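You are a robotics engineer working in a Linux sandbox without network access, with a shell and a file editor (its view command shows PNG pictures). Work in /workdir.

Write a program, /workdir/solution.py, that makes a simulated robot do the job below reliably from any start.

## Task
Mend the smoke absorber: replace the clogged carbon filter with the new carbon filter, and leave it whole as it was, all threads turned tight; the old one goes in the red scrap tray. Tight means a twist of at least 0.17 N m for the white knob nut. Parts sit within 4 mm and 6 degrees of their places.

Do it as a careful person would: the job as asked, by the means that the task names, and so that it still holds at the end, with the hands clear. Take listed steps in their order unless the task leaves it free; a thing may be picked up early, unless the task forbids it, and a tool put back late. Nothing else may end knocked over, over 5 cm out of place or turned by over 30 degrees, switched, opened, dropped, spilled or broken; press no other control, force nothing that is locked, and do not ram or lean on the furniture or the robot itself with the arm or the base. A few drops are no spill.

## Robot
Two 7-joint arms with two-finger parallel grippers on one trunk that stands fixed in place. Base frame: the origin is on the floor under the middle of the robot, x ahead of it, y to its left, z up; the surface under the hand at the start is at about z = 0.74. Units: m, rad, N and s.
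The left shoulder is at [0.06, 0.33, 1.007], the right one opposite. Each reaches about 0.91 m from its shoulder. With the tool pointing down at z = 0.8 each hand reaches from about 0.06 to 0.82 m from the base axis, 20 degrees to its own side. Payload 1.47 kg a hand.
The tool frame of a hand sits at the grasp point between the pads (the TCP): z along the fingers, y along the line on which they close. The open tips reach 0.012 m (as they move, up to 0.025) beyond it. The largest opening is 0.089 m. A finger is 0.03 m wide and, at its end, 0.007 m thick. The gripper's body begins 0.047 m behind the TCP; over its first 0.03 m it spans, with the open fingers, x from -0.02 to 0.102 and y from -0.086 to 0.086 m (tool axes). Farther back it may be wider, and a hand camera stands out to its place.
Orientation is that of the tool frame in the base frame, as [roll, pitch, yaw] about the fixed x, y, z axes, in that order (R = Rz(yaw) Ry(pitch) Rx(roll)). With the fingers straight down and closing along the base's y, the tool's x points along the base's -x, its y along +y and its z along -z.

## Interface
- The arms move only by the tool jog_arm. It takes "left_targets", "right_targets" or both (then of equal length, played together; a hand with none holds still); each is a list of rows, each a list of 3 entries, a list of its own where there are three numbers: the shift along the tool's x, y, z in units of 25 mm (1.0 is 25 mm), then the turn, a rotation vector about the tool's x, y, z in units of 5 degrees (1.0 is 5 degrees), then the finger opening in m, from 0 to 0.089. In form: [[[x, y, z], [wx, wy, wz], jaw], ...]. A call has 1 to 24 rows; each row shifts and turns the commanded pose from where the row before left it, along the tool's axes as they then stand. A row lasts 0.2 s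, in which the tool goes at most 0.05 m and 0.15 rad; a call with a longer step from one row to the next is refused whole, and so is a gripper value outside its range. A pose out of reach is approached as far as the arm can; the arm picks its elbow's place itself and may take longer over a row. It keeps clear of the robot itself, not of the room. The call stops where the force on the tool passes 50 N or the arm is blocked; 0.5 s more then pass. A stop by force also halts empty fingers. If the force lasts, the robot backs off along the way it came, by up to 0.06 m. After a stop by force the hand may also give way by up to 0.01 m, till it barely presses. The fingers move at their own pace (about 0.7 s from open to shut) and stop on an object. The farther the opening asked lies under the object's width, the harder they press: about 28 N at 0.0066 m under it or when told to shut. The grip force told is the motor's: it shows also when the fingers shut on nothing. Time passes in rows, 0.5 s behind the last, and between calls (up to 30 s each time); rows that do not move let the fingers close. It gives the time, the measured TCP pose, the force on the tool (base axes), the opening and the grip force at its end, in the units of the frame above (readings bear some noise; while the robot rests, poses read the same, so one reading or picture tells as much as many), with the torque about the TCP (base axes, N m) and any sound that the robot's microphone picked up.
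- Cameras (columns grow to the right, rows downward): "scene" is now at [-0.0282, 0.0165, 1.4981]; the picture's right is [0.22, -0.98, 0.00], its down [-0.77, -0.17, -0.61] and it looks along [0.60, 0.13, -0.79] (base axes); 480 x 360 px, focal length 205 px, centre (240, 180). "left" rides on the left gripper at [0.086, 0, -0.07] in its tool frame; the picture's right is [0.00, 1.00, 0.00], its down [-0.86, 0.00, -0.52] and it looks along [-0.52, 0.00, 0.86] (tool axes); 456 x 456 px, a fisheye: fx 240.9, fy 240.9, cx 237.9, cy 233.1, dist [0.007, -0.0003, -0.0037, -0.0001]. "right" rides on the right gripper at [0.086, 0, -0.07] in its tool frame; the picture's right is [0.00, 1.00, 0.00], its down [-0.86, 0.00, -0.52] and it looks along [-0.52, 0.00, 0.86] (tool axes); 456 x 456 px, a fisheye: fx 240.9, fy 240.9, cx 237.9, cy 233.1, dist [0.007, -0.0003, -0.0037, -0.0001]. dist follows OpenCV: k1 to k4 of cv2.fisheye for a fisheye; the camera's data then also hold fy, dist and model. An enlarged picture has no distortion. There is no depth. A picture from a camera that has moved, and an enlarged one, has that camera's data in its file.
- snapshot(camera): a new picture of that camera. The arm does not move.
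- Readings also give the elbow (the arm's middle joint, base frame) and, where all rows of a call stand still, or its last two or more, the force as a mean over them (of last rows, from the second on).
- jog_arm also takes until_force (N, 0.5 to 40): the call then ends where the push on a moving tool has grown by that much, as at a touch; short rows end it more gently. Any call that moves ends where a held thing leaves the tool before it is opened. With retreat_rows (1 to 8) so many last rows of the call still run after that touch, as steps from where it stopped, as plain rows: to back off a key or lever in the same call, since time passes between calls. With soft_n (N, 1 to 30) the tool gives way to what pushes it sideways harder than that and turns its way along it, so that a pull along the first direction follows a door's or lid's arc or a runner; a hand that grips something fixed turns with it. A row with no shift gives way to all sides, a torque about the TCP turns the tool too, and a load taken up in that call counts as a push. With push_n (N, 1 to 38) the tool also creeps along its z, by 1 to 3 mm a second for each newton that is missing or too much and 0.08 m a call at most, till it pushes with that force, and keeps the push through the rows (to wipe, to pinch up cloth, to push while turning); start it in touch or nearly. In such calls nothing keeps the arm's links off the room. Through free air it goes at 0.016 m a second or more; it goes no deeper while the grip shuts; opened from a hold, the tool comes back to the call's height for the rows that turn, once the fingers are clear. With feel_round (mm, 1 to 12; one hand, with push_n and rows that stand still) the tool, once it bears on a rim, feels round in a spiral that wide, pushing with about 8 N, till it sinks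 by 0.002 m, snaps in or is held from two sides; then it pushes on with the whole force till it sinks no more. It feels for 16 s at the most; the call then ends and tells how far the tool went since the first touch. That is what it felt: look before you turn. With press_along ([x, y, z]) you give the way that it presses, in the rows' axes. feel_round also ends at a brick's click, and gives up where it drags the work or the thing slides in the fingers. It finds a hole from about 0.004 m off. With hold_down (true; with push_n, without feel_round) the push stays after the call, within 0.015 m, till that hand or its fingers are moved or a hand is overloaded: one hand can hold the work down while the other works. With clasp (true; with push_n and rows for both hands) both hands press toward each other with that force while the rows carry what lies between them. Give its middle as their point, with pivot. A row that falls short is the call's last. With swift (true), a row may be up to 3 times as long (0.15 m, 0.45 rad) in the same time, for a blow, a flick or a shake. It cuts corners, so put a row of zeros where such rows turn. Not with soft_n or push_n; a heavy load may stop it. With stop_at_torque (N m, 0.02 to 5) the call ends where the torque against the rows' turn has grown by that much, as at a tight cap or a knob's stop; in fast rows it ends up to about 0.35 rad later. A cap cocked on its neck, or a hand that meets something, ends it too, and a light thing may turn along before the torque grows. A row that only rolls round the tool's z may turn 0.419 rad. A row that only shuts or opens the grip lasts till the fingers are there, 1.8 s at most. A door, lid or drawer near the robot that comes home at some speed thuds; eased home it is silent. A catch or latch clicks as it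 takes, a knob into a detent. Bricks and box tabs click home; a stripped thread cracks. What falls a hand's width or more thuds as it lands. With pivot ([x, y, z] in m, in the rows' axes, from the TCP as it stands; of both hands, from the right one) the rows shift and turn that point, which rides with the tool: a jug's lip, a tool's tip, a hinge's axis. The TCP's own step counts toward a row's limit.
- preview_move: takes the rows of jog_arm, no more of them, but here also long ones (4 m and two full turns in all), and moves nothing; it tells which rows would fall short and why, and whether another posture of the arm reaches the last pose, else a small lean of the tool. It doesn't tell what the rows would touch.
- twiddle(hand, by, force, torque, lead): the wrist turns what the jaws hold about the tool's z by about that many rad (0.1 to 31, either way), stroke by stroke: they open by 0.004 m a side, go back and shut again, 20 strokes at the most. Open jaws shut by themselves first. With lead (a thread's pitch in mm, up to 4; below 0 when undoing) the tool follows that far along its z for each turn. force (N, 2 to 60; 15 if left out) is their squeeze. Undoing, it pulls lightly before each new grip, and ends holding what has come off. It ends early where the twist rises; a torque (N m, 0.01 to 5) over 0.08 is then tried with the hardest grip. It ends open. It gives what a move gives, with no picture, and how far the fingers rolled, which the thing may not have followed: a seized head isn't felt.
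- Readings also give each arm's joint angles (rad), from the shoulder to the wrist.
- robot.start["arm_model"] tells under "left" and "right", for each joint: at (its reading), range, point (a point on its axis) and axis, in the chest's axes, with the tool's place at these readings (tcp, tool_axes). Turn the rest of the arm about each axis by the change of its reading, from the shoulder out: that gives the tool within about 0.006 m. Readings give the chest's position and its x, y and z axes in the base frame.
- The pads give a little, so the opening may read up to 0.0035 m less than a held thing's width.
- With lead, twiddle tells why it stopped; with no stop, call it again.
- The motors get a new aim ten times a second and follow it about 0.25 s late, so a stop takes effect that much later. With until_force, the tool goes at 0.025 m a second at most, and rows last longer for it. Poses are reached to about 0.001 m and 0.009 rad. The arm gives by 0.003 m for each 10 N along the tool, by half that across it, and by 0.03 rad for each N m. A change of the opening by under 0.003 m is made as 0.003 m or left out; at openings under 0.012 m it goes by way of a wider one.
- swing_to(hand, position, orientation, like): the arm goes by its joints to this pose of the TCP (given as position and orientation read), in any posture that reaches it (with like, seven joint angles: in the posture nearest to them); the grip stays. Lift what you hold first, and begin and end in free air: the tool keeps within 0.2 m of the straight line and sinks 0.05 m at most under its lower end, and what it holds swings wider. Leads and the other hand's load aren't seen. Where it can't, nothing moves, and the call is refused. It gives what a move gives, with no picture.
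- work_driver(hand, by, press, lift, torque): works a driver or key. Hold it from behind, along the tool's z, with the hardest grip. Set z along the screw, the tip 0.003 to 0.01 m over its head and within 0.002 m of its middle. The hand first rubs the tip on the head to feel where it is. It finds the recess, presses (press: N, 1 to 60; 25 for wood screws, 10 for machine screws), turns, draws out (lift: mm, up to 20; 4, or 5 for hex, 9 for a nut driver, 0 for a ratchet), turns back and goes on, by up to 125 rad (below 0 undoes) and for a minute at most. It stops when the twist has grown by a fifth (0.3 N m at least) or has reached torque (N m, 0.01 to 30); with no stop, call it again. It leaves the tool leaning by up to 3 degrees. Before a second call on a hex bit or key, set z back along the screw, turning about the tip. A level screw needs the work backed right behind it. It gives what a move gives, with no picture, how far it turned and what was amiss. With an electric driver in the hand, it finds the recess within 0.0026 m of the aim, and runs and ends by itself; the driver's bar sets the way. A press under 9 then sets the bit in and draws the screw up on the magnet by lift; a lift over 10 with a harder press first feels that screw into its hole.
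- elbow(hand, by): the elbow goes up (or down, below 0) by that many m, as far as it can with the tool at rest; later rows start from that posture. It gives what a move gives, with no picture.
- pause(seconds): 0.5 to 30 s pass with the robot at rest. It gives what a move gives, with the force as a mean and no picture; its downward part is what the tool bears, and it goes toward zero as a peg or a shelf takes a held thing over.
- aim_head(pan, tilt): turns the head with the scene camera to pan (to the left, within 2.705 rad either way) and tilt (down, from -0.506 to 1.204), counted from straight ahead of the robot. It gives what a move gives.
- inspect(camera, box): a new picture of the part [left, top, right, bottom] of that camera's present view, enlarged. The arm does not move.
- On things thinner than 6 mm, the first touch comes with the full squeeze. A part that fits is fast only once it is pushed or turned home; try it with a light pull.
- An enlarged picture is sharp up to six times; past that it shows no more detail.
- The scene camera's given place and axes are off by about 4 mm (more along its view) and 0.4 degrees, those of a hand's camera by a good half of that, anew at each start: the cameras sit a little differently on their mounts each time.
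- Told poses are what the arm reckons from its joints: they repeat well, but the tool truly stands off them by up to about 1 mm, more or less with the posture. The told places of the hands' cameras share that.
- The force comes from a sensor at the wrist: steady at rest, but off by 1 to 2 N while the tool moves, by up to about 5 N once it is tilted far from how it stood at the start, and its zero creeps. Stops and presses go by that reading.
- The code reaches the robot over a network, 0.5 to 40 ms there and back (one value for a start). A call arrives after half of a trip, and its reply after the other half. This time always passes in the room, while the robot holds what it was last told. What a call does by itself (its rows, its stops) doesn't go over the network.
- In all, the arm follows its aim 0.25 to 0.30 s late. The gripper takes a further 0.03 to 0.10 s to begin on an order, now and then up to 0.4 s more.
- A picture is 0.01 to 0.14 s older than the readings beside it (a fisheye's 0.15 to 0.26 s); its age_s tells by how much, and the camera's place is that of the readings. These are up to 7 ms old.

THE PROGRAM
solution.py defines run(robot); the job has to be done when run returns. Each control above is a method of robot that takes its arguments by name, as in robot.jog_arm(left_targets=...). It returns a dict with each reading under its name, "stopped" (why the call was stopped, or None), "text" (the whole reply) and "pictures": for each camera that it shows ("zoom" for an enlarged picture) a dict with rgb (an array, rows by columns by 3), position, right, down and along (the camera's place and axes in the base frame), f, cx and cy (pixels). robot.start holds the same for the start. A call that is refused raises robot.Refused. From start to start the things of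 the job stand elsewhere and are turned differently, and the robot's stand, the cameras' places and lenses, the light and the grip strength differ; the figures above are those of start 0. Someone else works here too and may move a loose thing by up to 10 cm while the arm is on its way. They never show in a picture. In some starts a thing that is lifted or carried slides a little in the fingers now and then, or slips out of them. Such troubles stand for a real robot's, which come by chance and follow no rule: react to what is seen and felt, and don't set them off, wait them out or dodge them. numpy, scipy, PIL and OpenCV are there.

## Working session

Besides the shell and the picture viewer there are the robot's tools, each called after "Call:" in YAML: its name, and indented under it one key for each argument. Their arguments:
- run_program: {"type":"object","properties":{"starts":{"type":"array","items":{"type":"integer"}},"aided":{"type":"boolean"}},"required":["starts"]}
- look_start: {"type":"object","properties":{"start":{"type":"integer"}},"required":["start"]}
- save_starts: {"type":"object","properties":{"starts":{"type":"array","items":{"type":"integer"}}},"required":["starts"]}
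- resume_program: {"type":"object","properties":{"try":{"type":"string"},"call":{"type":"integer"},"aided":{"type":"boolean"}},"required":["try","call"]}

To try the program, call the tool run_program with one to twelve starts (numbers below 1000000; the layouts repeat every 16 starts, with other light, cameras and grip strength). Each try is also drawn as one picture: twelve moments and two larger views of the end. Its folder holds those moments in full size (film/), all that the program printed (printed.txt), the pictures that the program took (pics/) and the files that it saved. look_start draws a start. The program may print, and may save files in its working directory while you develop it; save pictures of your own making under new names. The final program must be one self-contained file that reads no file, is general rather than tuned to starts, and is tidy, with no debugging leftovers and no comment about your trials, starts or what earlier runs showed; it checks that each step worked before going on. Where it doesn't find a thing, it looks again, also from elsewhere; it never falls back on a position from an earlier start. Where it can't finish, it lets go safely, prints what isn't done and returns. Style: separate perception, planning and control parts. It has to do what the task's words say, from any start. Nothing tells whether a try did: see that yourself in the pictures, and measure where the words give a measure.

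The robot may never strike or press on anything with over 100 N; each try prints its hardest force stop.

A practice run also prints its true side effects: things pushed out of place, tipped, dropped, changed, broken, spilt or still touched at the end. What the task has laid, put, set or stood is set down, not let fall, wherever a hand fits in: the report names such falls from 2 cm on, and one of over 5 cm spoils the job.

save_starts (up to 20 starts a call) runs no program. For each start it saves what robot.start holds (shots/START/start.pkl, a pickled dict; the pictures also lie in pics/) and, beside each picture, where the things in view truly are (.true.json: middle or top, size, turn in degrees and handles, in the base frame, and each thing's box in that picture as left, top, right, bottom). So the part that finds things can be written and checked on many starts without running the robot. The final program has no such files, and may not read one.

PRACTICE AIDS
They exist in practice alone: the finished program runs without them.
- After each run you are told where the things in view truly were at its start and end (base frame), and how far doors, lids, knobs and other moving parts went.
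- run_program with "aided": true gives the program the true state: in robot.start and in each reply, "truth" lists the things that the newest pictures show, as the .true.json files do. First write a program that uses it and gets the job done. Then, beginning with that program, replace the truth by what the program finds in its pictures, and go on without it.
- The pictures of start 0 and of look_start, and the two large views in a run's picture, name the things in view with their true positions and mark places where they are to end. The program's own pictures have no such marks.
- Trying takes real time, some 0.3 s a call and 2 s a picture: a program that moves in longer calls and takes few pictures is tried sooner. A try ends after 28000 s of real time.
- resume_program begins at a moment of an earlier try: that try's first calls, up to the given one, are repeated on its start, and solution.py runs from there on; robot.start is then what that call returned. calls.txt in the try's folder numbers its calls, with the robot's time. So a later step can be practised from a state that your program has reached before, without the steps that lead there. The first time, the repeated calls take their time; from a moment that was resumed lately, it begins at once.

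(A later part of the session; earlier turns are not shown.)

View /workdir/m.png

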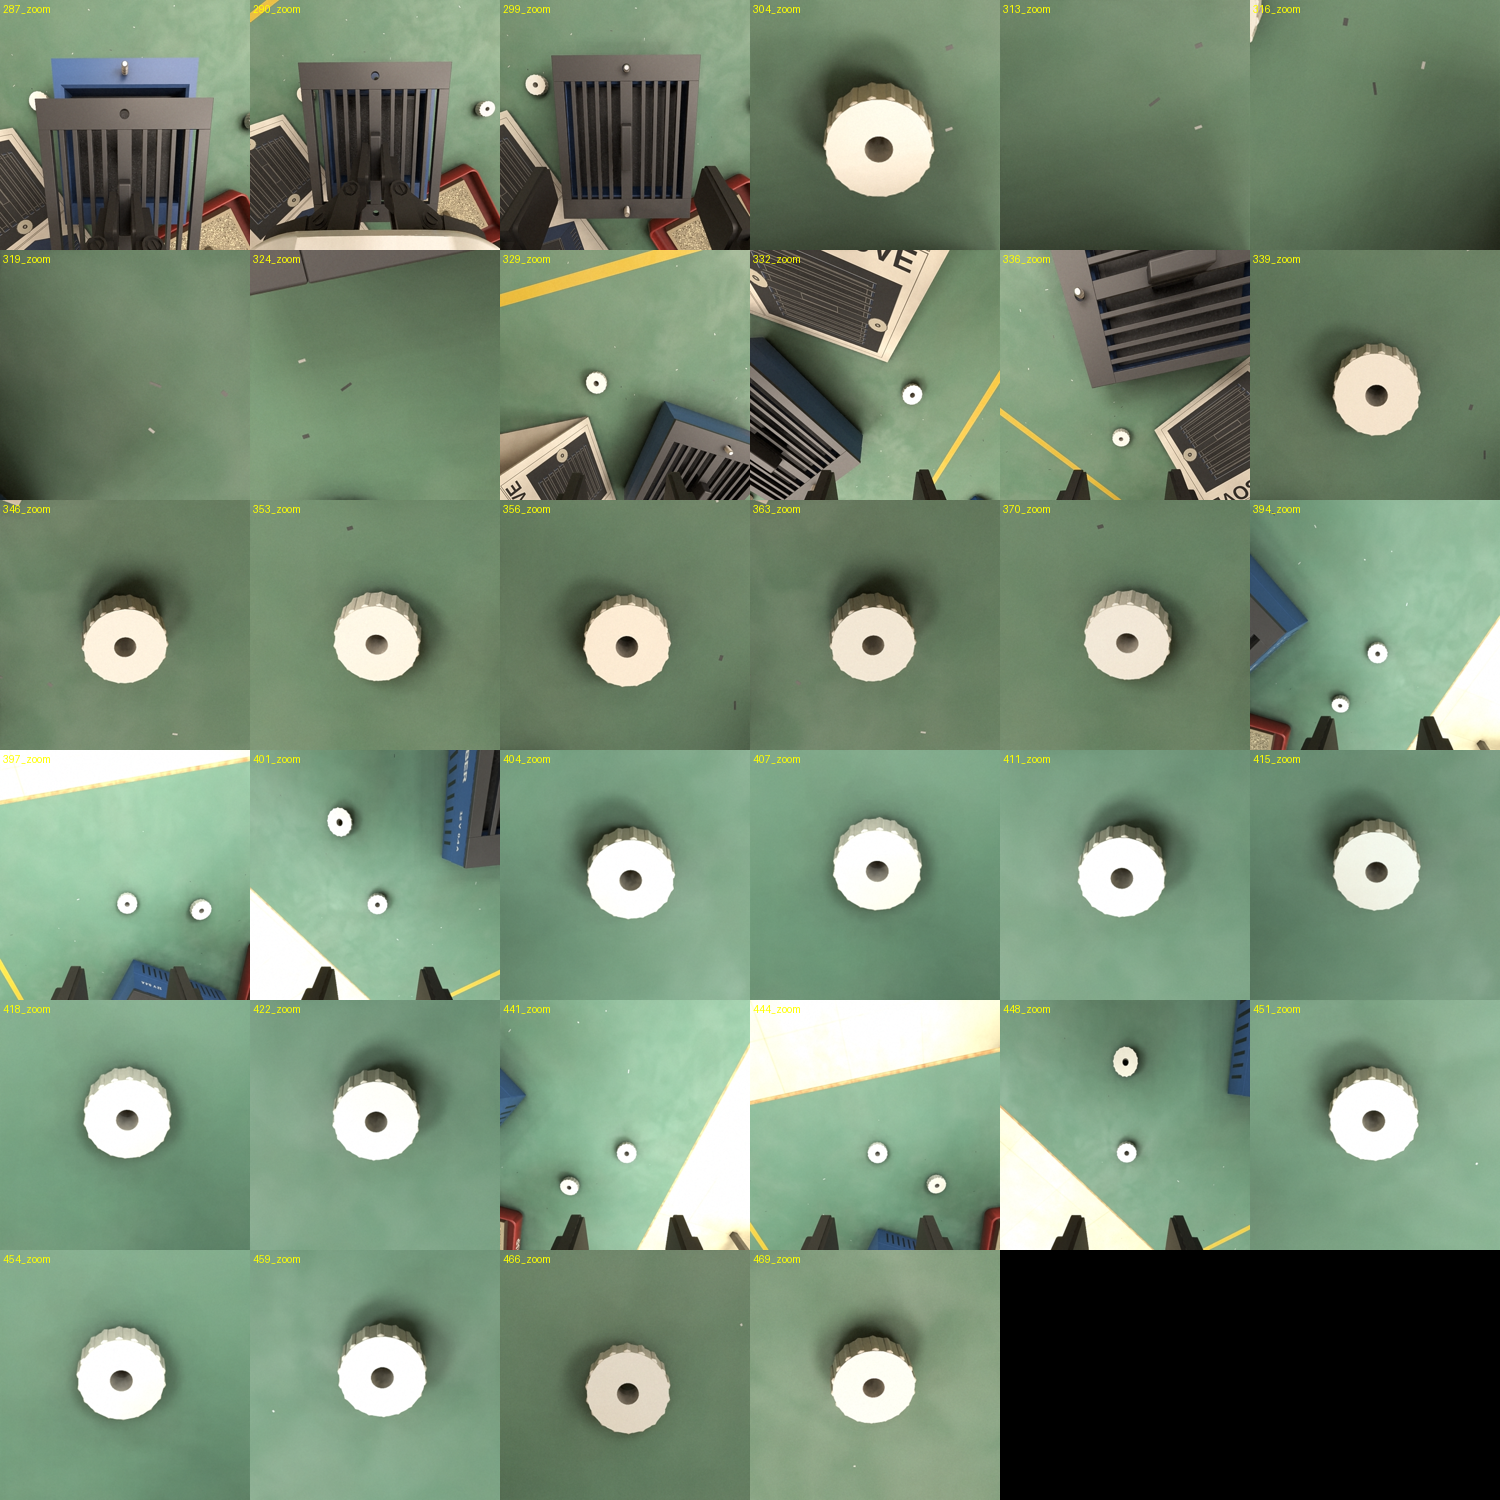

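```bash
cd /workdir && cat src/e_job.py
```

```text
# ======================================================================================
# The job
# ======================================================================================

LOOSE = 0.13           # a thing that was moved, or has fallen, is looked for this far around
LOOKOUT = BENCH + 0.13
WINDS = (0.0, 2.1, -2.1)           # three sides to look from
TIGHT, NIP = 0.24, 0.32            # N m; the job asks for 0.17 at least, and the sensor is noisy
TRIES, SAME_TRIES = 12, 5          # at a step: in all, and with one and the same trouble


def around(pose, radius, height=0.0):
    return place(frame(pose[:3, 3]), circle(radius, height, 12))


class Scout:
    """Moves the cameras about, and keeps the things' places up to date."""

    def __init__(self, rig, hands, kit):
        self.rig, self.hands, self.kit = rig, hands, kit
        self.room = self.planner = None

    # ---- getting about ----

    def go(self, hand, pose):
        """Swings a hand to a pose, round what is in the way."""
        miss = np.linalg.inv(hand.pose) @ pose
        if np.linalg.norm(miss[:3, 3]) > 0.004 or np.linalg.norm(turn_of(miss)) > 0.03:
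            route = self.planner.route(hand.arm, hand.joints, pose, hand.gap, [hand.load])
            if route is None:
                raise Trouble(f"there is no clear way for the {hand.side} hand")
            hand.swing(route)

    def park(self, but=None):
        for hand in self.hands.values():
            if hand is not but:
                self.go(hand, hand.arm.parked)

    def look_from(self, hand, pose, shape):
        """Brings an empty hand to where a thing under this pose of the tool is in good view."""
        height = max(pose[2, 3] + (0.036 if shape is NUT else 0.06), CLEAR)
        pose = hand.arm.drawn_in(raised(pose, height - pose[2, 3]))
        opening = 0.05 if shape is NUT else FULLY_OPEN
        if self.room.hand_gap(pose, opening) < 0.015:
            opening = opening_for(shape)
        while self.room.hand_gap(pose, opening) < 0.003:
            pose = hand.arm.drawn_in(frame((0.0, -0.02 * pose[1, 3], 0.01)) @ pose)
        hand.set_jaw(min(hand.jaw, opening))
        self.park(but=hand)
        self.go(hand, pose)
        hand.set_jaw(opening)

    def nearest_hand(self, point):
        tool = frame((*point[:2], LOOKOUT)) @ DOWN
        return max(self.hands.values(),
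                   key=lambda hand: min(hand.arm.slack(tool), hand.arm.leeway(tool), 0.03) + 0.01 * hand.is_calibrated)

    # ---- with the head's camera ----

    def _head_views(self):
        for pan, side in ((0.0, 0.42), (0.25, 0.6), (-0.25, 0.6)):
            yield View(self.rig.scene_picture(pan, list(product((0.25, 1.0), (-side, side), (BENCH,)))))

    def survey(self):
        """Finds the things on the bench, and the room between them."""
        for view in self._head_views():
            poses = {thing: find_on_bench(view, thing.shape) for thing in self.kit.loose}
            missing = [thing.name for thing, pose in poses.items() if pose is None]
            if not missing:
                break
        else:
            raise Trouble(f"the {missing[0]} is not to be seen")
        for thing, pose in poses.items():
            thing.pose = pose
        self.room = Room(*bench_map(view, self.kit.loose), self.kit)
        self.planner = Planner({side: hand.arm for side, hand in self.hands.items()}, self.room)

    # ---- with a hand's camera ----

    def _view_of(self, hand, shape, pose, margin=0.017):
        return hand.view(hand.picture(around(pose, shape.radius + margin, shape.top)))

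    def _views_around(self, hand, shape, middle, margin):
        """Views from three sides of a place where a thing may lie."""
        foot, views = frame(middle - (0, 0, shape.top / 2)), []
        for wind in WINDS:
            self.look_from(hand, hand.arm.upright(middle + (0, 0, 0.05 + margin / 2), wind), shape)
            views.append(self._view_of(hand, shape, foot, margin))
        return views

    def sight(self, hand, thing):
        """Measures an upright thing's pose from where the hand is; gives the view, or None if it does not show."""
        view = self._view_of(hand, thing.shape, thing.pose)
        pose = find_upright(view, thing.shape, thing.pose, 0.02 if thing.shape is NUT else 0.07)
        if pose is None:
            return None
        thing.pose = pose
        return view

    def sight_anew(self, hand, thing):
        """Looks at a thing that did not show from other sides, and comes back; gives the view, or None."""
        start, view = hand.aim, None
        for wind in WINDS:
            pose = hand.arm.drawn_in(hand.arm.upright(start[:3, 3], wind))
            is_other = abs(wind - hand.arm.wind(start)) > 0.5
            if not view and is_other and self.room.hand_gap(pose, hand.gap, [hand.load]) > 0.005:
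                self.go(hand, pose)
                view = self.sight(hand, thing)
        self.go(hand, start)
        return view

    def examine(self, hand, thing, middle):
        """Measures the pose of a thing that lies anyhow with its middle about there; tells whether it shows."""
        views = self._views_around(hand, thing.shape, middle, 0.025)
        pose = find_fallen(views, thing.shape, middle, partial(self.room.may_lie, thing))
        if pose is None:
            return False
        if thing.shape is not NUT and pose[:3, 0] @ thing.pose[:3, 0] < 0:   # it looks the same from both ends
            pose = pose @ frame(yaw=np.pi)
        self.kit.put(thing, pose, fallen=True)
        return True

    def missed(self, thing):
        """Marks a thing as lost; gives the trouble that this is."""
        self.kit.put(thing, thing.pose)
        thing.lost = True
        return Trouble(f"the {thing.name} is not at its place")

    def confirm(self, hand, thing):
        """Measures the pose of a thing that has to be about where it is thought to be; gives the view."""
        expected = thing.pose
        view = self.sight(hand, thing) or self.sight_anew(hand, thing)
        if view is None:
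            raise self.missed(thing)
        if apart(thing.pose, expected) > 0.02:
            raise Trouble(f"the {thing.name} has been moved")
        return view

    def locate(self, hand, thing, grasp):
        """Measures a thing's pose from over its grasp. What sits in the absorber is found by the absorber."""
        if thing.fallen:
            if not self.examine(hand, thing, thing.middle):
                raise self.missed(thing)
            return
        self.calibrate(hand)
        self.look_from(hand, thing.pose @ grasp, thing.shape)
        if thing.holder is not self.kit.absorber:
            self.confirm(hand, thing)
            return
        thing.pose = oriented(self.confirm(hand, thing.holder), thing.shape, thing.pose)
        if thing.shape is NUT:
            self.sight(hand, thing)

    def calibrate(self, hand):
        """Measures the mount of a hand's camera, from three sides of the absorber."""
        if hand.is_calibrated:
            return
        absorber, views = self.kit.absorber, []
        surveyed = absorber.pose
        for wind in WINDS:
            self.look_from(hand, hand.arm.upright((*absorber.pose[:2, 3], LOOKOUT), wind), absorber.shape)
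            views.append(self.confirm(hand, absorber))
        fit = fit_outline(views, absorber.shape, absorber.pose, RESTING, 0.009)
        if not fit.is_good:
            raise Trouble("the views of the absorber do not agree")
        absorber.pose = frame((*fit.pose[:2, 3], BENCH), yaw_of(fit.pose))
        if not any(other.is_calibrated for other in self.hands.values()):
            self.room.correct((absorber.pose - surveyed)[:2, 3], but=absorber)
        hand.mount = fit.mount

    def check_hold(self, hand):
        """Measures how the load sits in the fingers; tells how far it has slid."""
        shape, was = hand.load.shape, hand.load_pose
        picture = hand.picture(around(was, 1.1 * shape.radius + 0.006, shape.top))
        pose = find_held(hand.view(picture, hide_load=False), shape, hand.load_pose)
        hand.hold = np.linalg.inv(hand.pose) @ pose
        return np.linalg.norm((pose - was)[:3, 3])

    def measure_stud(self, hand, stud):
        """The place of the stud under a held nut, as near as a close look tells it."""
        fit = upright_fit(hand.view(hand.picture(around(stud, 0.02, 0.005))), STUD, stud, 0.003)
        return fit.pose if fit.support > 0.4 and apart(fit.pose, stud) < 0.0023 else stud

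    # ---- lost things ----

    def find_lost(self):
        for thing in self.kit.things:
            if thing.lost:
                if not any(self._find_near(thing, near) for near in self._likely_places(thing)):
                    raise Trouble(f"the {thing.name} is not to be found")
                thing.lost = False
                self._settle(thing)

    def _candidates(self, views, thing, centre, radius, heights):
        """The middles of the likeliest places of a thing over the bench."""
        poses = sightings(views, thing.shape, centre, radius, heights, partial(self.room.may_lie, thing))
        return [pose[:3, 3] + (0, 0, thing.shape.top / 2) for pose in poses[:3]]

    def _likely_places(self, thing):
        """Its last place first, then those that the head's camera shows."""
        yield thing.middle
        self.park()
        for view in self._head_views():
            yield from self._candidates([view], thing, MAP_CENTRE, 0.45, [BENCH])

    def _find_near(self, thing, near):
        """Looks around a place, and then closely at what may be the thing; tells whether it was found."""
        hand = self.nearest_hand(near)
        views = self._views_around(hand, thing.shape, np.array([*near[:2], BENCH + 0.04]), LOOSE)
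        heights = [BENCH] if thing in (self.kit.absorber, self.kit.tray) else LANDINGS
        return any(self.examine(self.nearest_hand(middle), thing, middle)
                   for middle in self._candidates(views, thing, near, LOOSE, heights))

    def _settle(self, thing):
        """Takes a thing that was found as set down, if it stands level on its stud, or on the bench and in reach."""
        pose, is_nut = thing.pose, thing.shape is NUT
        level = tilt_of(pose) < (0.2 if is_nut else 0.06)
        on_bench = pose[2, 3] < BENCH + 0.006 and set(self.room.around(thing)) == {thing}
        if level and is_nut and apart(pose, stud := self.kit.stud(thing)) < 0.004:
            self.kit.put(thing, raised(stud, np.clip(pose[2, 3] - stud[2, 3], 0.0, NUT_TRAVEL)), self.kit.absorber)
        elif level and on_bench or thing in (self.kit.absorber, self.kit.tray):
            self.kit.put(thing, frame((*pose[:2, 3], BENCH), yaw_of(pose)))
            thing.fallen = is_nut and self.planner.transfer(thing, self.planner.spots_for(thing)) is None


class Handler:
    """Takes things up and sets them down."""

    def __init__(self, scout):
        self.scout, self.hands, self.kit = scout, scout.hands, scout.kit
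        self.origin = None   # where the thing in hand came from

    @property
    def planner(self):
        return self.scout.planner

    def move(self, thing, goals):
        """Takes a thing to one of its goals, unless it lies well where it is."""
        if goals.holder is None and thing.holder is None and not thing.fallen:
            plan = self.planner.transfer(thing, goals)
            if plan and np.allclose(plan.goal, thing.pose, atol=0.002):
                return
        self.deliver(self.fetch(thing, goals), goals)

    def fetch(self, thing, goals, sides=SIDES):
        """Takes a thing up with a hand and a grasp that suit its goals, by way of the bench if need be."""
        if self.planner.transfer(thing, goals, sides) is None:
            stopovers = self.planner.stopovers(thing, goals, sides)
            self.deliver(self._pick(thing, partial(self.planner.transfer, thing, stopovers)), stopovers)
        return self._pick(thing, partial(self.planner.transfer, thing, goals), sides)

    def right_nuts(self):
        """Brings fallen nuts upright onto free spots, in as many grasps as that takes."""
        for nut, _ in product(self.kit.nuts, range(6)):
            if nut.fallen:
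                self._lay_down(self._pick(nut, partial(self.planner.righting, nut)))
                self.scout.find_lost()
        if any(nut.fallen for nut in self.kit.nuts):
            raise Trouble("a fallen nut does not stay upright")

    def _pick(self, thing, plan_for, sides=SIDES):
        """Looks at a thing, and takes it up as plan_for says; gives the hand."""
        def planned(among):
            if found := plan_for(among):
                return found
            raise Trouble(f"there is no way to move the {thing.name}")

        plan = planned(sides)
        hand = self.hands[plan.side]
        try:
            self.scout.locate(hand, thing, plan.grasp)
            plan = planned([hand.side])
            if thing.fallen or abs(hand.arm.turn(hand.pose, thing.pose @ plan.grasp)) > 0.3:
                self.scout.look_from(hand, thing.pose @ plan.grasp, thing.shape)
            self.reach(hand, thing, plan.grasp)
            hand.take(thing, plan.grasp)
        except Trouble:
            self.planner.shun(thing, plan.side, plan.grasp)
            raise
        self.origin = None if thing.fallen else Goals(thing.pose, thing.holder)
        self.lift_off(hand)
        return hand

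    def reach(self, hand, thing, grasp):
        """Brings the open fingers down around a thing's handle."""
        target = thing.pose @ grasp
        over = target @ frame((0, 0, -0.025 * thing.fallen))
        hand.set_jaw(opening_for(thing.shape))
        hand.settle(raised(over, max(hand.aim[2, 3] - over[2, 3] - 0.005, 0.0)))
        met = (thing.fallen and hand.feel(over)) or hand.feel(target)
        if met and np.linalg.norm(hand.pose[:3, 3] - target[:3, 3]) > 0.004:
            raise Trouble(f"the fingers met something over the {thing.name}")

    def lift(self, hand):
        """Raises the load to its carrying height; tells whether it came freely."""
        thing = hand.load
        rise = self.planner.carry_height(thing) - lowest(hand.load_pose, thing.shape.outline.corners)
        return rise < 0.002 or not hand.feel(raised(hand.aim, rise), 20.0 if thing is self.kit.absorber else 7.0)

    def lift_off(self, hand):
        """Lifts a thing that has just been gripped; one that is caught is left where it was."""
        thing, start = hand.load, hand.aim
        pose, holder, fallen = thing.pose, thing.holder, thing.fallen
        self.kit.put(thing, hand.load_pose, fallen=fallen)
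        if not self.lift(hand):
            hand.feel(start)
            hand.let_go()
            self.kit.put(thing, pose, holder, fallen)
            raise Trouble(f"the {thing.name} is caught")

    def _over(self, hand, goal):
        """The tool's pose that has the load at its carrying height over a goal."""
        return raised(goal, self.planner.carry_height(hand.load) - goal[2, 3]) @ np.linalg.inv(hand.hold)

    def _carry(self, hand, goal):
        over = self._over(hand, goal)
        hand.glide(over, hand.arm.turn(hand.aim, over))

    def _onward(self, hand, goals):
        plan = self.planner.onward(hand.load, goals, hand.side, np.linalg.inv(hand.hold))
        if plan is None:
            raise Trouble(f"there is no way to bring the {hand.load.name} to its place")
        return plan

    def line_up(self, hand, goals):
        """Carries the load to over a goal, and looks at both; gives the goal as it is seen."""
        thing, holder = hand.load, goals.holder
        for _ in range(3):
            plan = self._onward(hand, goals)
            goal = Goals(plan.goal, holder)
            vantage = None if holder is None else plan.goal if thing.shape is NUT else self.planner.vantage(thing, plan)
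            if vantage is not None:
                self._carry(hand, vantage)
                if not (self.scout.sight(hand, holder) or thing.shape is NUT and self.scout.sight_anew(hand, holder)):
                    raise self.scout.missed(holder)
            if apart(goal.poses[0], plan.goal) < 0.015:
                self._carry(hand, goal.poses[0])
                slid = thing is not self.kit.absorber and self.scout.check_hold(hand) > 0.002
                if slid and thing.shape is NUT and holder:
                    raise Trouble(f"the {thing.name} has slid in the fingers")
                return goal.poses[0]
        raise Trouble(f"the {holder.name} does not stay in place")

    def lower(self, hand, goal, snug=None):
        """Lowers the load by touch; tells whether it is borne at the goal. A fit is pushed home to within snug."""
        target = goal @ np.linalg.inv(hand.hold)
        hand.settle(raised(target, hand.aim[2, 3] - target[2, 3]))
        borne = hand.feel(raised(target, -0.012), 10.0 if hand.load is self.kit.absorber else TOUCH)
        if snug and hand.pose[2, 3] - target[2, 3] > snug:
            borne = hand.feel(raised(target, -0.012), PUSH)
        return borne and hand.pose[2, 3] - target[2, 3] < (snug or 0.007)

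    def deliver(self, hand, goals):
        """Sets the load down at one of its goals, and looks whether it lies there."""
        thing = hand.load
        for _ in range(3):
            goal = self.line_up(hand, goals)
            if self.lower(hand, goal, 0.003 if goals.holder is self.kit.absorber else None):
                break
            self.lift(hand)
        else:
            if goals.holder:
                goals.holder.lost = True
            raise Trouble(f"the {thing.name} does not come down at its place")
        hand.let_go()
        self.kit.put(thing, goal, goals.holder)
        self.scout.locate(self.withdraw(hand), thing, np.linalg.inv(hand.hold))

    def _lay_down(self, hand):
        """Lets a fallen nut go on the bench, as near to upright as its grasp allows."""
        nut = hand.load
        goal = self._onward(hand, self.planner.landings(nut, np.linalg.inv(hand.hold))).goal
        self.scout.go(hand, self._over(hand, goal))
        if not self.lower(hand, goal):
            raise Trouble(f"the {nut.name} does not come down on the bench")
        hand.let_go()
        nut.lost = True
        self.withdraw(hand)

    def withdraw(self, hand):
        """Takes an empty hand up and off whatever is between its fingers."""
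        if hand.aim[2, 3] < CLEAR - 0.003:
            if hand.gap > max(hand.jaw + 0.002, 0.003):
                hand.set_jaw(min(hand.gap + 0.012, FULLY_OPEN))
            hand.glide(raised(hand.aim, CLEAR - hand.aim[2, 3]))
        return hand

    def free_hands(self):
        """Gets the hands empty and clear: a load goes back where it came from, or else onto the bench."""
        for hand in self.hands.values():
            if thing := hand.load:
                origin, self.origin = self.origin, None
                hand.set_jaw(SHUT)
                self.lift(hand)
                if thing.fallen and thing.shape is NUT:
                    self._lay_down(hand)
                else:
                    self.deliver(hand, origin or self.planner.spots_for(thing))
                    self.planner.shun(thing, hand.side, np.linalg.inv(hand.hold))
            self.withdraw(hand)

    def give_up(self):
        """Leaves the hands empty; a load that has no other place is set down on what is under it."""
        with suppress(Trouble):
            self.free_hands()
        for hand in self.hands.values():
            with suppress(Trouble):
                if hand.load:
                    hand.feel(raised(hand.aim, BENCH - 0.005 - hand.load_pose[2, 3]))
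                    hand.let_go()
                self.withdraw(hand)


class Job:
    def __init__(self, robot):
        rig = Rig(robot)
        self.kit = Kit()
        self.hands = {side: Hand(rig, side) for side in SIDES}
        self.scout = Scout(rig, self.hands, self.kit)
        self.handler = Handler(self.scout)
        self.home = None   # where the absorber stood

    @property
    def planner(self):
        return self.scout.planner

    def steps(self):
        kit, (first, second), move = self.kit, self.kit.nuts, self.handler.move
        return [("find the things", self.get_ready),
                ("bring the absorber within reach", self.bring_within_reach),
                ("take the first nut off", lambda: self.take_off(first)),
                ("take the second nut off", lambda: self.take_off(second)),
                ("lay the grille aside", lambda: move(kit.grille, self.planner.spots_for(kit.grille))),
                ("put the clogged filter in the tray", lambda: move(kit.old_filter, tray_goals(kit.tray))),
                ("fit the new filter", lambda: move(kit.new_filter, filter_goals(kit.absorber))),
                ("fit the grille", lambda: move(kit.grille, grille_goals(kit.absorber))),
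                ("screw the first nut tight", lambda: self.screw_on(first)),
                ("screw the second nut tight", lambda: self.screw_on(second)),
                ("put the absorber back", self.put_back),
                ("take the hands away", self.scout.park)]

    def attempt(self, step):
        """Does a step; after a trouble it tidies up and begins the step anew."""
        troubles = []
        while True:
            try:
                self.handler.free_hands()
                self.scout.find_lost()
                self.handler.right_nuts()
                return step()
            except Trouble as trouble:
                troubles.append(str(trouble))
                if len(troubles) == TRIES or troubles.count(troubles[-1]) == SAME_TRIES:
                    raise

    # ---- the absorber's place ----

    def get_ready(self):
        for hand in self.hands.values():
            hand.swing(first_route(hand.arm, hand.joints))
        self.scout.survey()

    def bring_within_reach(self):
        absorber, new_filter = self.kit.absorber, self.kit.new_filter
        self.scout.calibrate(self.scout.nearest_hand(absorber.middle))
        if self.home is None:
            self.home = absorber.pose
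        pose = self.planner.work_pose(absorber, self.kit.tray, new_filter)
        if pose is None:
            self.handler.move(new_filter, self.planner.spots_away_from(new_filter, absorber))
            raise Trouble("no place on the bench puts the absorber in reach")
        self.handler.move(absorber, Goals(pose))

    def put_back(self):
        absorber = self.kit.absorber
        if apart(self.home, absorber.pose) > 0.01 or abs(wrap(yaw_of(self.home) - yaw_of(absorber.pose))) > 0.1:
            self.handler.move(absorber, self.planner.spots_at(absorber, self.home))

    # ---- nuts ----

    def wrench(self, nut):
        """The hand that suits turning this nut."""
        stud = self.kit.stud(nut)[None]
        costs = {hand: self.planner.wrench_costs(side, stud)[0] for side, hand in self.hands.items()}
        if not np.isfinite(min(costs.values())):
            raise Trouble(f"the {nut.name} is out of reach")
        return min(costs, key=costs.get)

    def reach_for(self, nut, wind):
        """Brings the open fingers around a nut on its stud, with the wrist wound to this angle."""
        hand = self.wrench(nut)
        grasp = frame((0, 0, TIP_GAP + FINGERTIP)) @ DOWN
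        upright = hand.arm.upright((nut.pose @ grasp)[:3, 3])
        self.scout.locate(hand, nut, np.linalg.inv(nut.pose) @ upright)
        hand.jaw = opening_for(NUT)
        hand.wind_to(wind)
        nut.pose = frame(nut.pose[:3, 3], yaw_of(hand.aim) + np.pi)
        self.handler.reach(hand, nut, grasp)
        return hand, grasp

    def rise_of(self, nut):
        return nut.pose[2, 3] - BENCH - NUT_SEAT

    def unscrew(self, nut):
        """Turns a nut off its stud; gives the hand that then holds it."""
        hand, grasp = self.reach_for(nut, STROKE / 2)
        for _ in range(16):
            hand.grip(nut, SHUT if self.rise_of(nut) < PITCH / 2 else LIGHT_GRIP)
            rise = min(LEAD * STROKE, NUT_TRAVEL - self.rise_of(nut))
            if hand.roll(-STROKE, rise):
                raise Trouble(f"the {nut.name} does not turn")
            nut.pose = raised(nut.pose, rise)
            if self.rise_of(nut) > NUT_TRAVEL - PITCH / 2 and hand.pulls_free():
                hand.take(nut, grasp)
                self.handler.origin = None
                self.handler.lift_off(hand)
                return hand
            hand.set_jaw(opening_for(NUT))
            hand.roll(STROKE)
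        raise Trouble(f"the {nut.name} does not come off")

    def take_off(self, nut):
        if nut.holder:
            hand = self.unscrew(nut)
            self.handler.deliver(hand, self.planner.spots_beside_grille(nut, self.kit.grille))
        else:
            self.handler.move(nut, self.planner.spots_beside_grille(nut, self.kit.grille))

    def set_on_stud(self, hand, goal):
        """Lowers the held nut over its stud; where it meets the stud's end, it tries round about."""
        for shift in np.vstack([np.zeros(3), circle(0.0018, 0.0, 6)]):
            if self.handler.lower(hand, frame(shift) @ goal, 0.001):
                return True
            hand.glide(raised(hand.aim, 0.003))
        return False

    def start_thread(self, nut):
        """Sets a nut on its stud, and turns it until the thread holds it."""
        goals = Goals(self.kit.stud(nut, NUT_TRAVEL) @ frame(yaw=np.radians(np.arange(0, 360, 30))), self.kit.absorber)
        hand = self.handler.fetch(nut, goals, [self.wrench(nut).side])
        height = self.handler.line_up(hand, goals)[2, 3]
        hand.wind_to(-STROKE / 2)
        stud = self.scout.measure_stud(hand, self.kit.stud(nut))
        if not self.set_on_stud(hand, frame((*stud[:2, 3], height), yaw_of(hand.load_pose))):
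            raise Trouble(f"the {nut.name} does not go over its stud")
        hand.set_jaw(LIGHT_GRIP)
        hand.roll(STROKE, height - 2.5 * PITCH - (hand.aim @ hand.hold)[2, 3], stop_at_torque=0.2)
        if hand.pulls_free():
            raise Trouble(f"the {nut.name} does not take its thread")
        hand.let_go()
        self.kit.put(nut, self.kit.stud(nut, NUT_TRAVEL - PITCH), self.kit.absorber)
        self.handler.withdraw(hand)

    def screw_on(self, nut):
        if nut.holder is None:
            self.start_thread(nut)
        hand, _ = self.reach_for(nut, -STROKE / 2)
        self.run_down(hand, nut)
        self.tighten(hand, nut)
        self.check_seat(hand, nut)

    def run_down(self, hand, nut):
        """Spins a nut down in long strokes. They end short of the seat, where the light grip would slip."""
        while self.rise_of(nut) > 2 * PITCH:
            hand.wind_to(-STROKE / 2)
            hand.grip(nut, LIGHT_GRIP)
            stiff = hand.roll(STROKE, -LEAD * STROKE, stop_at_torque=0.15)
            hand.set_jaw(opening_for(NUT))
            if stiff:
                break
            nut.pose = raised(nut.pose, -LEAD * STROKE)

    def tighten(self, hand, nut):
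        """Turns a nut on until it takes the torque, and takes it again without turning on. It then gets a last nip."""
        hand.wind_to(-1.0)
        to_seat = min((self.rise_of(nut) + PITCH) / LEAD, 31.0)
        for attempt in range(4):
            turned, taken = hand.tighten(TIGHT, 3.0 if attempt else to_seat)
            nut.pose = raised(nut.pose, -min(LEAD * turned, self.rise_of(nut)))
            if not taken:
                break
            if attempt and turned < 0.15:
                for _ in range(2):
                    hand.tighten(NIP, 1.0)
                return
        raise Trouble(f"the {nut.name} does not get tight")

    def check_seat(self, hand, nut):
        """Feels whether a tight nut is down on the grille; one that has jammed higher up is taken off again."""
        seated = frame((*hand.aim[:2, 3], BENCH + NUT_SEAT + NUT.top + FINGERTIP), yaw_of(hand.aim) + np.pi) @ DOWN
        hand.glide(raised(seated, NUT_TRAVEL + 0.004))
        hand.set_jaw(0.014)
        if not hand.feel(raised(seated, -0.004)):
            raise Trouble(f"the {nut.name} is not on its stud")
        rise = hand.pose[2, 3] - seated[2, 3]
        self.handler.withdraw(hand)
        nut.pose = self.kit.stud(nut, rise if rise > 0.0025 else 0.0)
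        if rise > 0.0025:
            self.take_off(nut)
            raise Trouble(f"the {nut.name} has jammed over its seat")


def run(robot):
    job = Job(robot)
    steps = job.steps()
    for done, (_, step) in enumerate(steps):
        try:
            job.attempt(step)
        except Trouble as trouble:
            job.handler.give_up()
            print(f"Stopped, since {trouble}. Not done: {'; '.join(name for name, _ in steps[done:])}.")
            return
    print("The smoke absorber is mended.")
```

```bash
cd /workdir && sed -n '150,560p' src/c_planning.py
```

```text
    def __init__(self, free, clutter, kit):
        def depth(mask):
            return cv2.distanceTransform(mask.astype(np.uint8), cv2.DIST_L2, 5) * MAP_STEP

        self.to_edge = depth(free) - depth(~free)
        self.to_clutter = np.minimum(depth(~clutter), 1.0) - depth(clutter)
        self.origin = MAP_CENTRE
        self.centre = kit.absorber.pose[:2, 3]
        self.things = kit.things

    def correct(self, shift, but):
        """Shifts all that was surveyed, once the survey's error is known from one thing."""
        self.origin = self.origin + shift
        for thing in self.things:
            if thing.holder is None and thing is not but:
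                thing.pose = frame((*shift, 0.0)) @ thing.pose

    def around(self, thing):
        """A thing and what bears it: the hand that takes it comes near to these."""
        if not thing.fallen:
            return [thing, thing.holder]
        foot = np.array([[*thing.middle[:2], BENCH]])
        return [thing] + [other for other in self.things if self._to_thing(foot, other)[0] < 0.001]

    def _look_up(self, grid, points):
        cells = np.clip(np.rint((points[..., :2] - self.origin) / MAP_STEP) + MAP_CELLS, 0, 2 * MAP_CELLS).astype(int)
        return grid[cells[..., 1], cells[..., 0]]

    @staticmethod
    def _to_thing(points, thing):
        """From points to a thing: its body, and the ridge along it that bears handles, studs and nuts."""
        local, body = (points - thing.pose[:3, 3]) @ thing.pose[:3, :3], thing.shape.outline.corners.max(0)
        gaps = []
        for x, y, top in (body, (body[0], NUT_RADIUS, thing.shape.height)):
            beyond = abs(local - (0, 0, top / 2)) - (x, y, top / 2)
            gaps.append(np.linalg.norm(np.maximum(beyond, 0), axis=-1) + np.minimum(beyond.max(-1), 0))
        return np.minimum(*gaps)

    def _to_things(self, points, ignore):
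        gap = np.ones(points.shape[:-1])
        for thing in self.things:
            if thing.holder is None and not thing.lost and thing not in ignore:
                gap = np.minimum(gap, self._to_thing(points, thing))
        return gap

    def may_lie(self, thing, points):
        """Whether a lost thing can be at these points: on the bench or a thing, and not where its like is."""
        borne = (points[..., 2] < BENCH + 0.022) | (self._to_things(points, (thing,)) < thing.shape.radius + 0.008)
        possible = borne & (self.edge_gap(points) > -0.01)
        for other in self.things:
            if other.shape is thing.shape and other is not thing and not other.lost:
                possible &= np.linalg.norm((points - other.middle)[..., :2], axis=-1) > 1.2 * other.shape.radius
        return possible

    def edge_gap(self, points):
        """From points to the edge of the free bench."""
        return self._look_up(self.to_edge, points)

    def floor_gap(self, points, ignore):
        """From points on the bench to its edge or to the next thing."""
        return np.minimum(self.edge_gap(points), self._to_things(points, ignore))

    def air_gap(self, points, ignore):
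        """From points over the bench to the next thing."""
        way = points[..., :2] - self.centre
        back = BOARD_LEAN * (points[..., 2:] - BENCH) / (np.linalg.norm(way, axis=-1, keepdims=True) + 1e-9)
        beside = self._look_up(self.to_clutter, self.centre + way * np.maximum(1 - back, 0))
        return np.minimum(np.maximum(beside, points[..., 2] - BOARD_TOP), self._to_things(points, ignore))

    def hand_gap(self, tools, opening, ignore=()):
        centres, radii = hand_spheres(opening)
        points = place(tools, centres)
        return (np.minimum(self.air_gap(points, ignore), OWN_WIDTH + 0.03 - abs(points[..., 1])) - radii).min(-1)

    def spots(self, shape, near, ignore, span=0.4, turns=(0.0,)):
        """Poses on the bench around near where such a thing has room, and the gap left around each."""
        axis = np.arange(-round(span / 0.01), round(span / 0.01) + 1) * 0.01
        centres = np.array([(near[0, 3] + x, near[1, 3] + y, BENCH) for x in axis for y in axis])
        centres = centres[self.floor_gap(centres, ignore) > shape.outline.corners.max(0)[:2].min()]
        poses = frame(centres[:, None], yaw_of(near) + np.asarray(turns)).reshape(-1, 4, 4)
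        gaps = self.floor_gap(place(poses, footprint(shape)), ignore).min(-1)
        return poses[gaps > 0.004], gaps[gaps > 0.004]


def shortfall(value, wanted, least):
    """A cost that is 0 from wanted upward, 1 at least and infinite under it."""
    return np.where(value < least, np.inf, np.clip((wanted - value) / (wanted - least), 0, 1) ** 2)


def opening_for(shape):
    return 0.036 if shape is NUT else 0.030


def grasps(shape, fitting=True):
    """The tool's poses in a thing's frame, with their costs.

    A lean lengthens the reach; the deepest holds too poorly for fitting a thing into another.
    """
    if shape is NUT:
        ways = product(np.radians(np.arange(0, 360, 30)), [0.0])
    else:
        ways = product((0.0, np.pi), np.radians([0, 10, 20, 30, -15] + ([] if fitting else [40])))
    return [(frame((0, 0, shape.shoulder + TIP_GAP + 0.015 * abs(np.sin(lean))), yaw) @ DOWN
             @ offset(turn=(0, lean, 0)) @ frame((0, 0, -FINGERTIP)), max(1.5 * lean, -4 * lean, 30 * (lean - 0.55)))
            for yaw, lean in ways]


def righted(grasp):
    """The pose nearest to upright in which a nut in this grasp can be let go on the floor, and how far it drops."""
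    leans = [DOWN @ offset(turn=(0, lean, 0)) for lean in np.radians(np.arange(-30, 56, 5))]
    tool = min(leans, key=lambda tool: tilt_of(tool @ np.linalg.inv(grasp)))
    pose = tool @ np.linalg.inv(grasp)
    foot, tips = lowest(pose, NUT.outline.corners), lowest(tool, FINGER_ENDS)
    return frame((*-pose[:2, 3], -min(foot, tips))) @ pose, max(foot - tips, 0.0)


def righting_grasps(pose):
    """Grasps across the knob of a fallen nut, with their costs: the more they can right it, the better."""
    knob, axis = place(pose, [(0, 0, (HUB_HEIGHT + NUT.top) / 2)])[0], pose[:3, 2]
    floor = lowest(pose, NUT.outline.corners) + 0.0015
    yaws = np.arctan2(axis[1], axis[0]) + np.radians(np.arange(0, 360, 15 if abs(axis[2]) > 0.98 else 180))
    for yaw, lean, aside in product(yaws, np.radians([0, -15, 15, -30, 30]), np.linspace(-0.008, 0.008, 5)):
        tool = frame(knob, yaw) @ DOWN @ offset(turn=(0, lean, 0)) @ frame((aside, 0, -FINGERTIP))
        depth = min((lowest(tool, FINGER_ENDS) - floor) / np.cos(lean), 0.007)
        grasp = np.linalg.inv(pose) @ tool @ frame((0, 0, depth))
        rest, drop = righted(grasp)
        yield grasp, 5 * tilt_of(rest) + 60 * drop + 0.3 * abs(lean) + 20 * abs(aside) + shortfall(depth, 0.004, 0.0)


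class Goals:
    """Poses where a thing may be set, with their costs; they follow the thing that is to hold it."""

    def __init__(self, poses, holder=None, costs=0.0):
        self.place = Thing("", None, np.reshape(poses, (-1, 4, 4)), holder)
        self.holder = holder
        self.costs = costs + np.zeros(len(self.poses))

    @property
    def poses(self):
        return self.place.pose


@dataclass
class Transfer:
    side: str
    grasp: np.ndarray
    goal: np.ndarray
    cost: float


class Planner:
    """Chooses hands, grasps, places and routes."""

    def __init__(self, arms, room):
        self.arms, self.room = arms, room
        self.failures = []

    @staticmethod
    def carry_height(thing):
        return BENCH + NUDGE if thing.shape is CLOSED_ABSORBER else CARRY + 0.025 * thing.fallen

    def shun(self, thing, side, grasp):
        """Makes a grasp that has failed less likely to be chosen again."""
        self.failures.append((thing, side, thing.pose @ grasp))

    def _stance_costs(self, arm, thing, poses, grasp, ignore):
        """Of holding a thing at these poses and at carrying height over them."""
        tools = poses @ grasp
        lifted = tools.copy()
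        lifted[:, 2, 3] += np.maximum(self.carry_height(thing) - poses[:, 2, 3], 0)
        winds = abs(arm.wind(tools))
        slack = np.minimum(arm.slack(tools), arm.slack(lifted) + 0.02 * thing.fallen)
        costs = (shortfall(slack, 0.02, 0.0) + shortfall(WRIST_TURN - winds, 0.4, 0.0)
                 + shortfall(arm.leeway(tools), 0.05, 0.0))
        costs[(tools[:, 2, 2] > -0.75) & (winds < 1.2)] = np.inf   # a deep lean toward the shoulder folds the wrist
        some = np.isfinite(costs)
        costs[some] += 2 * shortfall(self.room.hand_gap(tools[some], opening_for(thing.shape), ignore), 0.015, -0.002)
        return costs

    def _pick_cost(self, side, thing, grasp):
        """Of taking a thing up with this grasp."""
        tool = thing.pose @ grasp
        failures = sum(np.allclose(tool, other, atol=0.15) for *who, other in self.failures if who == [thing, side])
        stance, = self._stance_costs(self.arms[side], thing, thing.pose[None], grasp, self.room.around(thing))
        return failures + stance

    def _goal_costs(self, arm, thing, grasp, goals):
        """Of setting a thing at each of the goals with this grasp."""
        turns = arm.turn(thing.pose @ grasp, goals.poses @ grasp)
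        costs = goals.costs + 0.1 * abs(turns)
        if thing.shape is CLOSED_ABSORBER:
            costs[abs(turns) > np.pi] = np.inf
        return costs + self._stance_costs(arm, thing, goals.poses, grasp, (thing, goals.holder))

    def _options(self, thing, goals, sides):
        """For each arm and grasp that can take the thing: the costs of setting it at each goal."""
        for side, (grasp, cost) in product(sides, grasps(thing.shape, bool(thing.holder or goals.holder))):
            cost += self._pick_cost(side, thing, grasp) + tilt_of(thing.pose @ grasp @ DOWN) * thing.fallen
            if np.isfinite(cost):
                yield side, grasp, cost + self._goal_costs(self.arms[side], thing, grasp, goals)

    def least_costs(self, thing, goals, sides=SIDES):
        options = [costs for _, _, costs in self._options(thing, goals, sides)]
        return np.min(options + [np.full(len(goals.poses), np.inf)], axis=0)

    def _way_is_clear(self, arm, thing, grasp, goal):
        """Whether the thing, lifted to its carrying height, gets to over the goal."""
        height = self.carry_height(thing)
        start, end = (raised(pose, max(height - pose[2, 3], 0)) @ grasp for pose in (thing.pose, goal))
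        tools = path(start, end, arm.turn(start, end), 12)
        feet = place(tools @ np.linalg.inv(grasp), footprint(thing.shape))
        passed = self.room.things if height >= CARRY else (thing,)
        return (self.room.hand_gap(tools[1:], thing.shape.grip, passed).min() > -0.002
                and self.room.air_gap(feet[2:], passed).min() > 0.002 and arm.leeway(tools).min() > -0.02
                and (not thing.fallen or arm.reaches(thing.pose @ grasp) and arm.reaches(end)))

    def _cheapest(self, thing, goals, options):
        found = [Transfer(side, grasp, goals.poses[index], costs[index]) for side, grasp, costs in options
                 for index in np.argsort(costs)[:24] if np.isfinite(costs[index])]
        return next((plan for plan in sorted(found, key=lambda plan: plan.cost)
                     if self._way_is_clear(self.arms[plan.side], thing, plan.grasp, plan.goal)), None)

    def transfer(self, thing, goals, sides=SIDES):
        """The best way to take a thing to one of the goals, or None."""
        return self._cheapest(thing, goals, self._options(thing, goals, sides))

    def onward(self, thing, goals, side, grasp):
        """The best way to take a thing that is already held to one of the goals, or None."""
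        return self._cheapest(thing, goals, [(side, grasp, self._goal_costs(self.arms[side], thing, grasp, goals))])

    def righting(self, nut, sides=SIDES):
        """The best way to take a fallen nut to a free spot and nearer to upright, or None."""
        options = [(cost + self._pick_cost(side, nut, grasp), side, grasp)
                   for (grasp, cost), side in product(righting_grasps(nut.pose), sides)]
        for cost, side, grasp in sorted(options, key=lambda option: option[0])[:30]:
            if np.isfinite(cost) and (plan := self.onward(nut, self.landings(nut, grasp), side, grasp)):
                return plan
        return None

    def vantage(self, thing, plan):
        """A place for the held thing short of its goal, from where the camera sees past it."""
        arm = self.arms[plan.side]
        back = -frame(yaw=yaw_of(plan.goal @ plan.grasp))[:3, 0]
        for distance in (0.045, 0.035, 0.025):
            pose = frame(distance * back) @ plan.goal
            if (self._way_is_clear(arm, thing, plan.grasp, pose)
                    and arm.slack(raised(pose, CARRY - pose[2, 3]) @ plan.grasp) > 0):
                return pose
        return None

    def wrench_costs(self, side, nuts):
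        """Of turning nuts at these poses round and round with one hand."""
        arm = self.arms[side]
        tools = nuts[:, None] @ np.array([grasp for grasp, _ in grasps(NUT)])
        gaps = self.room.hand_gap(tools, opening_for(NUT), self.room.things).min(-1)
        return (shortfall(arm.slack(frame((0, 0, CARRY - BENCH - NUT_SEAT)) @ tools[:, 0]), 0.04, 0.008)
                + shortfall(-arm.sign * arm.heading(tools[:, 0]), 0.18, 0.07) + 2 * shortfall(gaps, 0.025, 0.005)
                + shortfall(arm.leeway(tools[:, 0]), 0.05, 0.01))

    def _spare_reach(self, poses):
        """How much farther than over these poses a hand gets with its fingers straight down."""
        return np.max([arm.slack(raised(poses, CLEAR - BENCH) @ DOWN) for arm in self.arms.values()], axis=0)

    def spots_for(self, thing):
        """Where a part may lie meanwhile: near by, well within reach, and with room around it."""
        if thing.shape is NUT:
            poses, gaps = self.room.spots(NUT, thing.pose, (thing,), 0.3, np.radians(np.arange(0, 360, 45)))
            costs = (4 * apart(poses, thing.pose) + 2 * shortfall(gaps, 0.045, 0.012)
                     + shortfall(self.room.edge_gap(poses[:, :3, 3]), 0.09, 0.012))
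        else:
            poses, gaps = self.room.spots(thing.shape, thing.pose, (thing,), 0.45, np.radians(np.arange(0, 360, 15)))
            costs = 2 * apart(poses, thing.pose) + 3 * shortfall(gaps, 0.025, 0.004)
        return Goals(poses, costs=costs + 3 * shortfall(self._spare_reach(poses), 0.06, -0.15))

    def landings(self, nut, grasp):
        """Where a fallen nut in this grasp may be let go: it needs room to topple and to be taken again."""
        spots = self.spots_for(nut)
        gaps = self.room.floor_gap(spots.poses[:, :3, 3], (nut,))
        hand_gaps = self.room.hand_gap(spots.poses @ grasps(NUT)[0][0], opening_for(NUT), (nut,))
        costs = (4 * shortfall(gaps, 0.11, 0.012) + 2 * shortfall(hand_gaps, 0.015, 0.0)
                 + 2 * shortfall(self._spare_reach(spots.poses), 0.12, 0.02))
        return Goals(spots.poses @ righted(grasp)[0], costs=spots.costs + costs)

    def spots_beside_grille(self, nut, grille):
        """Where a nut may lie so that the grille will still find room."""
        kept = self.transfer(grille, self.spots_for(grille))
        spots = self.spots_for(nut)
        if kept:
            gaps = GRILLE.outline.distance(place(np.linalg.inv(kept.goal), spots.poses[:, :3, 3])) - NUT_RADIUS
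            spots.costs += np.minimum(3 * shortfall(gaps, 0.045, 0.015), 10.0)
        return spots

    def spots_at(self, thing, pose):
        """A pose itself and, failing that, the free spots right around it."""
        poses, _ = self.room.spots(thing.shape, pose, (thing,), 0.02, np.radians([-15, 0, 15]))
        poses = np.concatenate([pose[None], poses])
        return Goals(poses, costs=300 * apart(poses, pose) + 12 * abs(wrap(yaw_of(poses) - yaw_of(pose))))

    def spots_away_from(self, thing, other):
        """Where a part may lie so that it leaves another thing room."""
        spots = self.spots_for(thing)
        spots.costs += 12 * np.maximum(0.35 - apart(spots.poses, other.pose), 0)
        return spots

    def stopovers(self, thing, goals, sides):
        """Spots on the bench from which a thing can be taken on to one of its goals."""
        spots = self.spots_for(thing)
        spots.costs += np.min([self.least_costs(Thing("", thing.shape, pose, goals.holder), spots, sides)
                               for pose in goals.poses[np.argsort(goals.costs)[:4]]], axis=0)
        return spots

    def work_pose(self, absorber, tray, new_filter):
        """Where the absorber should stand so that the whole job is in reach and its parts find room."""
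        poses, gaps = self.room.spots(absorber.shape, absorber.pose, (absorber,), 0.2,
                                      np.radians(np.arange(-90, 91, 15)))
        costs = (6 * apart(poses, absorber.pose) + 0.5 * abs(wrap(yaw_of(poses) - yaw_of(absorber.pose)))
                 + 3 * shortfall(gaps, 0.025, 0.008))
        for end in (-1, 1):
            nuts = poses @ frame((end * STUD_X, 0, NUT_SEAT))
            costs += np.min([self.wrench_costs(side, nuts) for side in SIDES], axis=0)
        poses, costs = poses[np.isfinite(costs)], costs[np.isfinite(costs)]
        costs += self.least_costs(absorber, Goals(poses))
        scrap = [Thing("", FILTER, pose, tray) for pose in tray_goals(tray).poses]
        for sources in (scrap, [new_filter]):
            ways = [self.least_costs(source, Goals(poses @ frame((0, 0, FILTER_SEAT), yaw), absorber))
                    for source in sources for yaw in (0, np.pi)]
            costs += np.minimum(np.min(ways, axis=0), 8.0)
        best, least = None, np.inf
        for _ in range(40):
            index = costs.argmin() if costs.size else None
            if index is None or costs[index] + 1.0 >= least:
                break
            total = costs[index] + self._cost_of_parking(absorber, poses[index])
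            if total < least:
                best, least = poses[index], total
            alike = (apart(poses, poses[index]) < 0.025) & (abs(wrap(yaw_of(poses) - yaw_of(poses[index]))) < 0.3)
            costs[alike] = np.inf
        return best

    def _cost_of_parking(self, absorber, pose):
        """Of laying the grille aside once the absorber has been moved to this pose."""
        if self.transfer(absorber, Goals(pose)) is None:
            return np.inf
        was, absorber.pose = absorber.pose, pose
        grille = Thing("", GRILLE, raised(pose, BODY_TOP), absorber)
        plan = self.transfer(grille, self.spots_for(grille))
        absorber.pose = was
        return plan.cost if plan else np.inf

    def route(self, arm, joints, pose, opening, ignore):
        """Postures to swing through so that the hand gets to the pose, or None.

        The way may lead higher up, and nearer to the middle of the bench.
        """
        tool, best, widest = arm.forward(joints)[0], None, -np.inf
        for inward, height in product((0.0, 0.3), (0.0, BENCH + 0.2, BOARD_TOP + 0.06)):
            stops = [arm.drawn_in(frame((0.0, -inward * end[1, 3], height - end[2, 3])) @ end)
                     for end in (tool, pose) if end[2, 3] < height - 0.01]
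            postures = [arm.posture(stop) for stop in stops + [pose]]
            between = joint_path([joints] + postures, 0.15)
            gaps = self.room.hand_gap(np.array([arm.forward(q)[0] for q in between]), opening, ignore)
            gap, least = min(gaps.min(), 0.015), min(0.005, gaps[0], gaps[-1]) - 0.002
            if gap > max(least, widest + 0.002) and all(map(arm.reaches, stops + [pose])):
                best, widest = postures, gap
            if widest > 0.013:
                break
        return best


def joint_path(postures, step):
    """The postures with more between them, so that no joint moves by over step from one to the next."""
    return np.vstack([postures[0]] + [np.linspace(a, b, int(abs(b - a).max() / step) + 2)[1:]
                                      for a, b in zip(postures, postures[1:])])


def first_route(arm, joints):
    """Postures that lead from any start to the parked one, before anything is known of the room.

    The hand gets no lower and the arm no wider than they are, or than is safe anywhere.
    """
    centres, radii = hand_spheres(FULLY_OPEN)

    def extents(posture):
        tool, points, _ = arm.forward(posture)
        hand = place(tool, centres)
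        return np.array([arm.width(posture), (arm.sign * hand[:, 1] + radii).max(), -(hand[:, 2] - radii).min(),
                         -(arm.sign * hand[:, 1] - radii).min(), -arm.sign * points[3, 1]])

    bounds = np.maximum([OWN_WIDTH, OWN_WIDTH + 0.02, -BOARD_TOP - 0.02, -0.05, -0.15], extents(joints) + 0.002)

    def excess(postures):
        return max((extents(posture) - bounds).max() for posture in joint_path([joints] + postures, 0.08))

    goal = arm.posture(arm.parked)
    best, least = [goal], excess([goal])
    chance = np.random.default_rng(0)
    for _ in range(400):
        if least <= 0:
            break
        vias = best[:-1] or list(np.linspace(joints, goal, 4)[1:3])
        vias = [np.clip(via + chance.normal(0, 0.15, 7), *(arm.limits + (0.1, -0.1)).T) for via in vias]
        if (over := excess(vias + [goal])) < least:
            best, least = vias + [goal], over
    return best


def tray_goals(tray):
    return Goals(tray.pose @ frame((0, 0, TRAY_FLOOR), np.arange(4) * np.pi / 2), tray)
```

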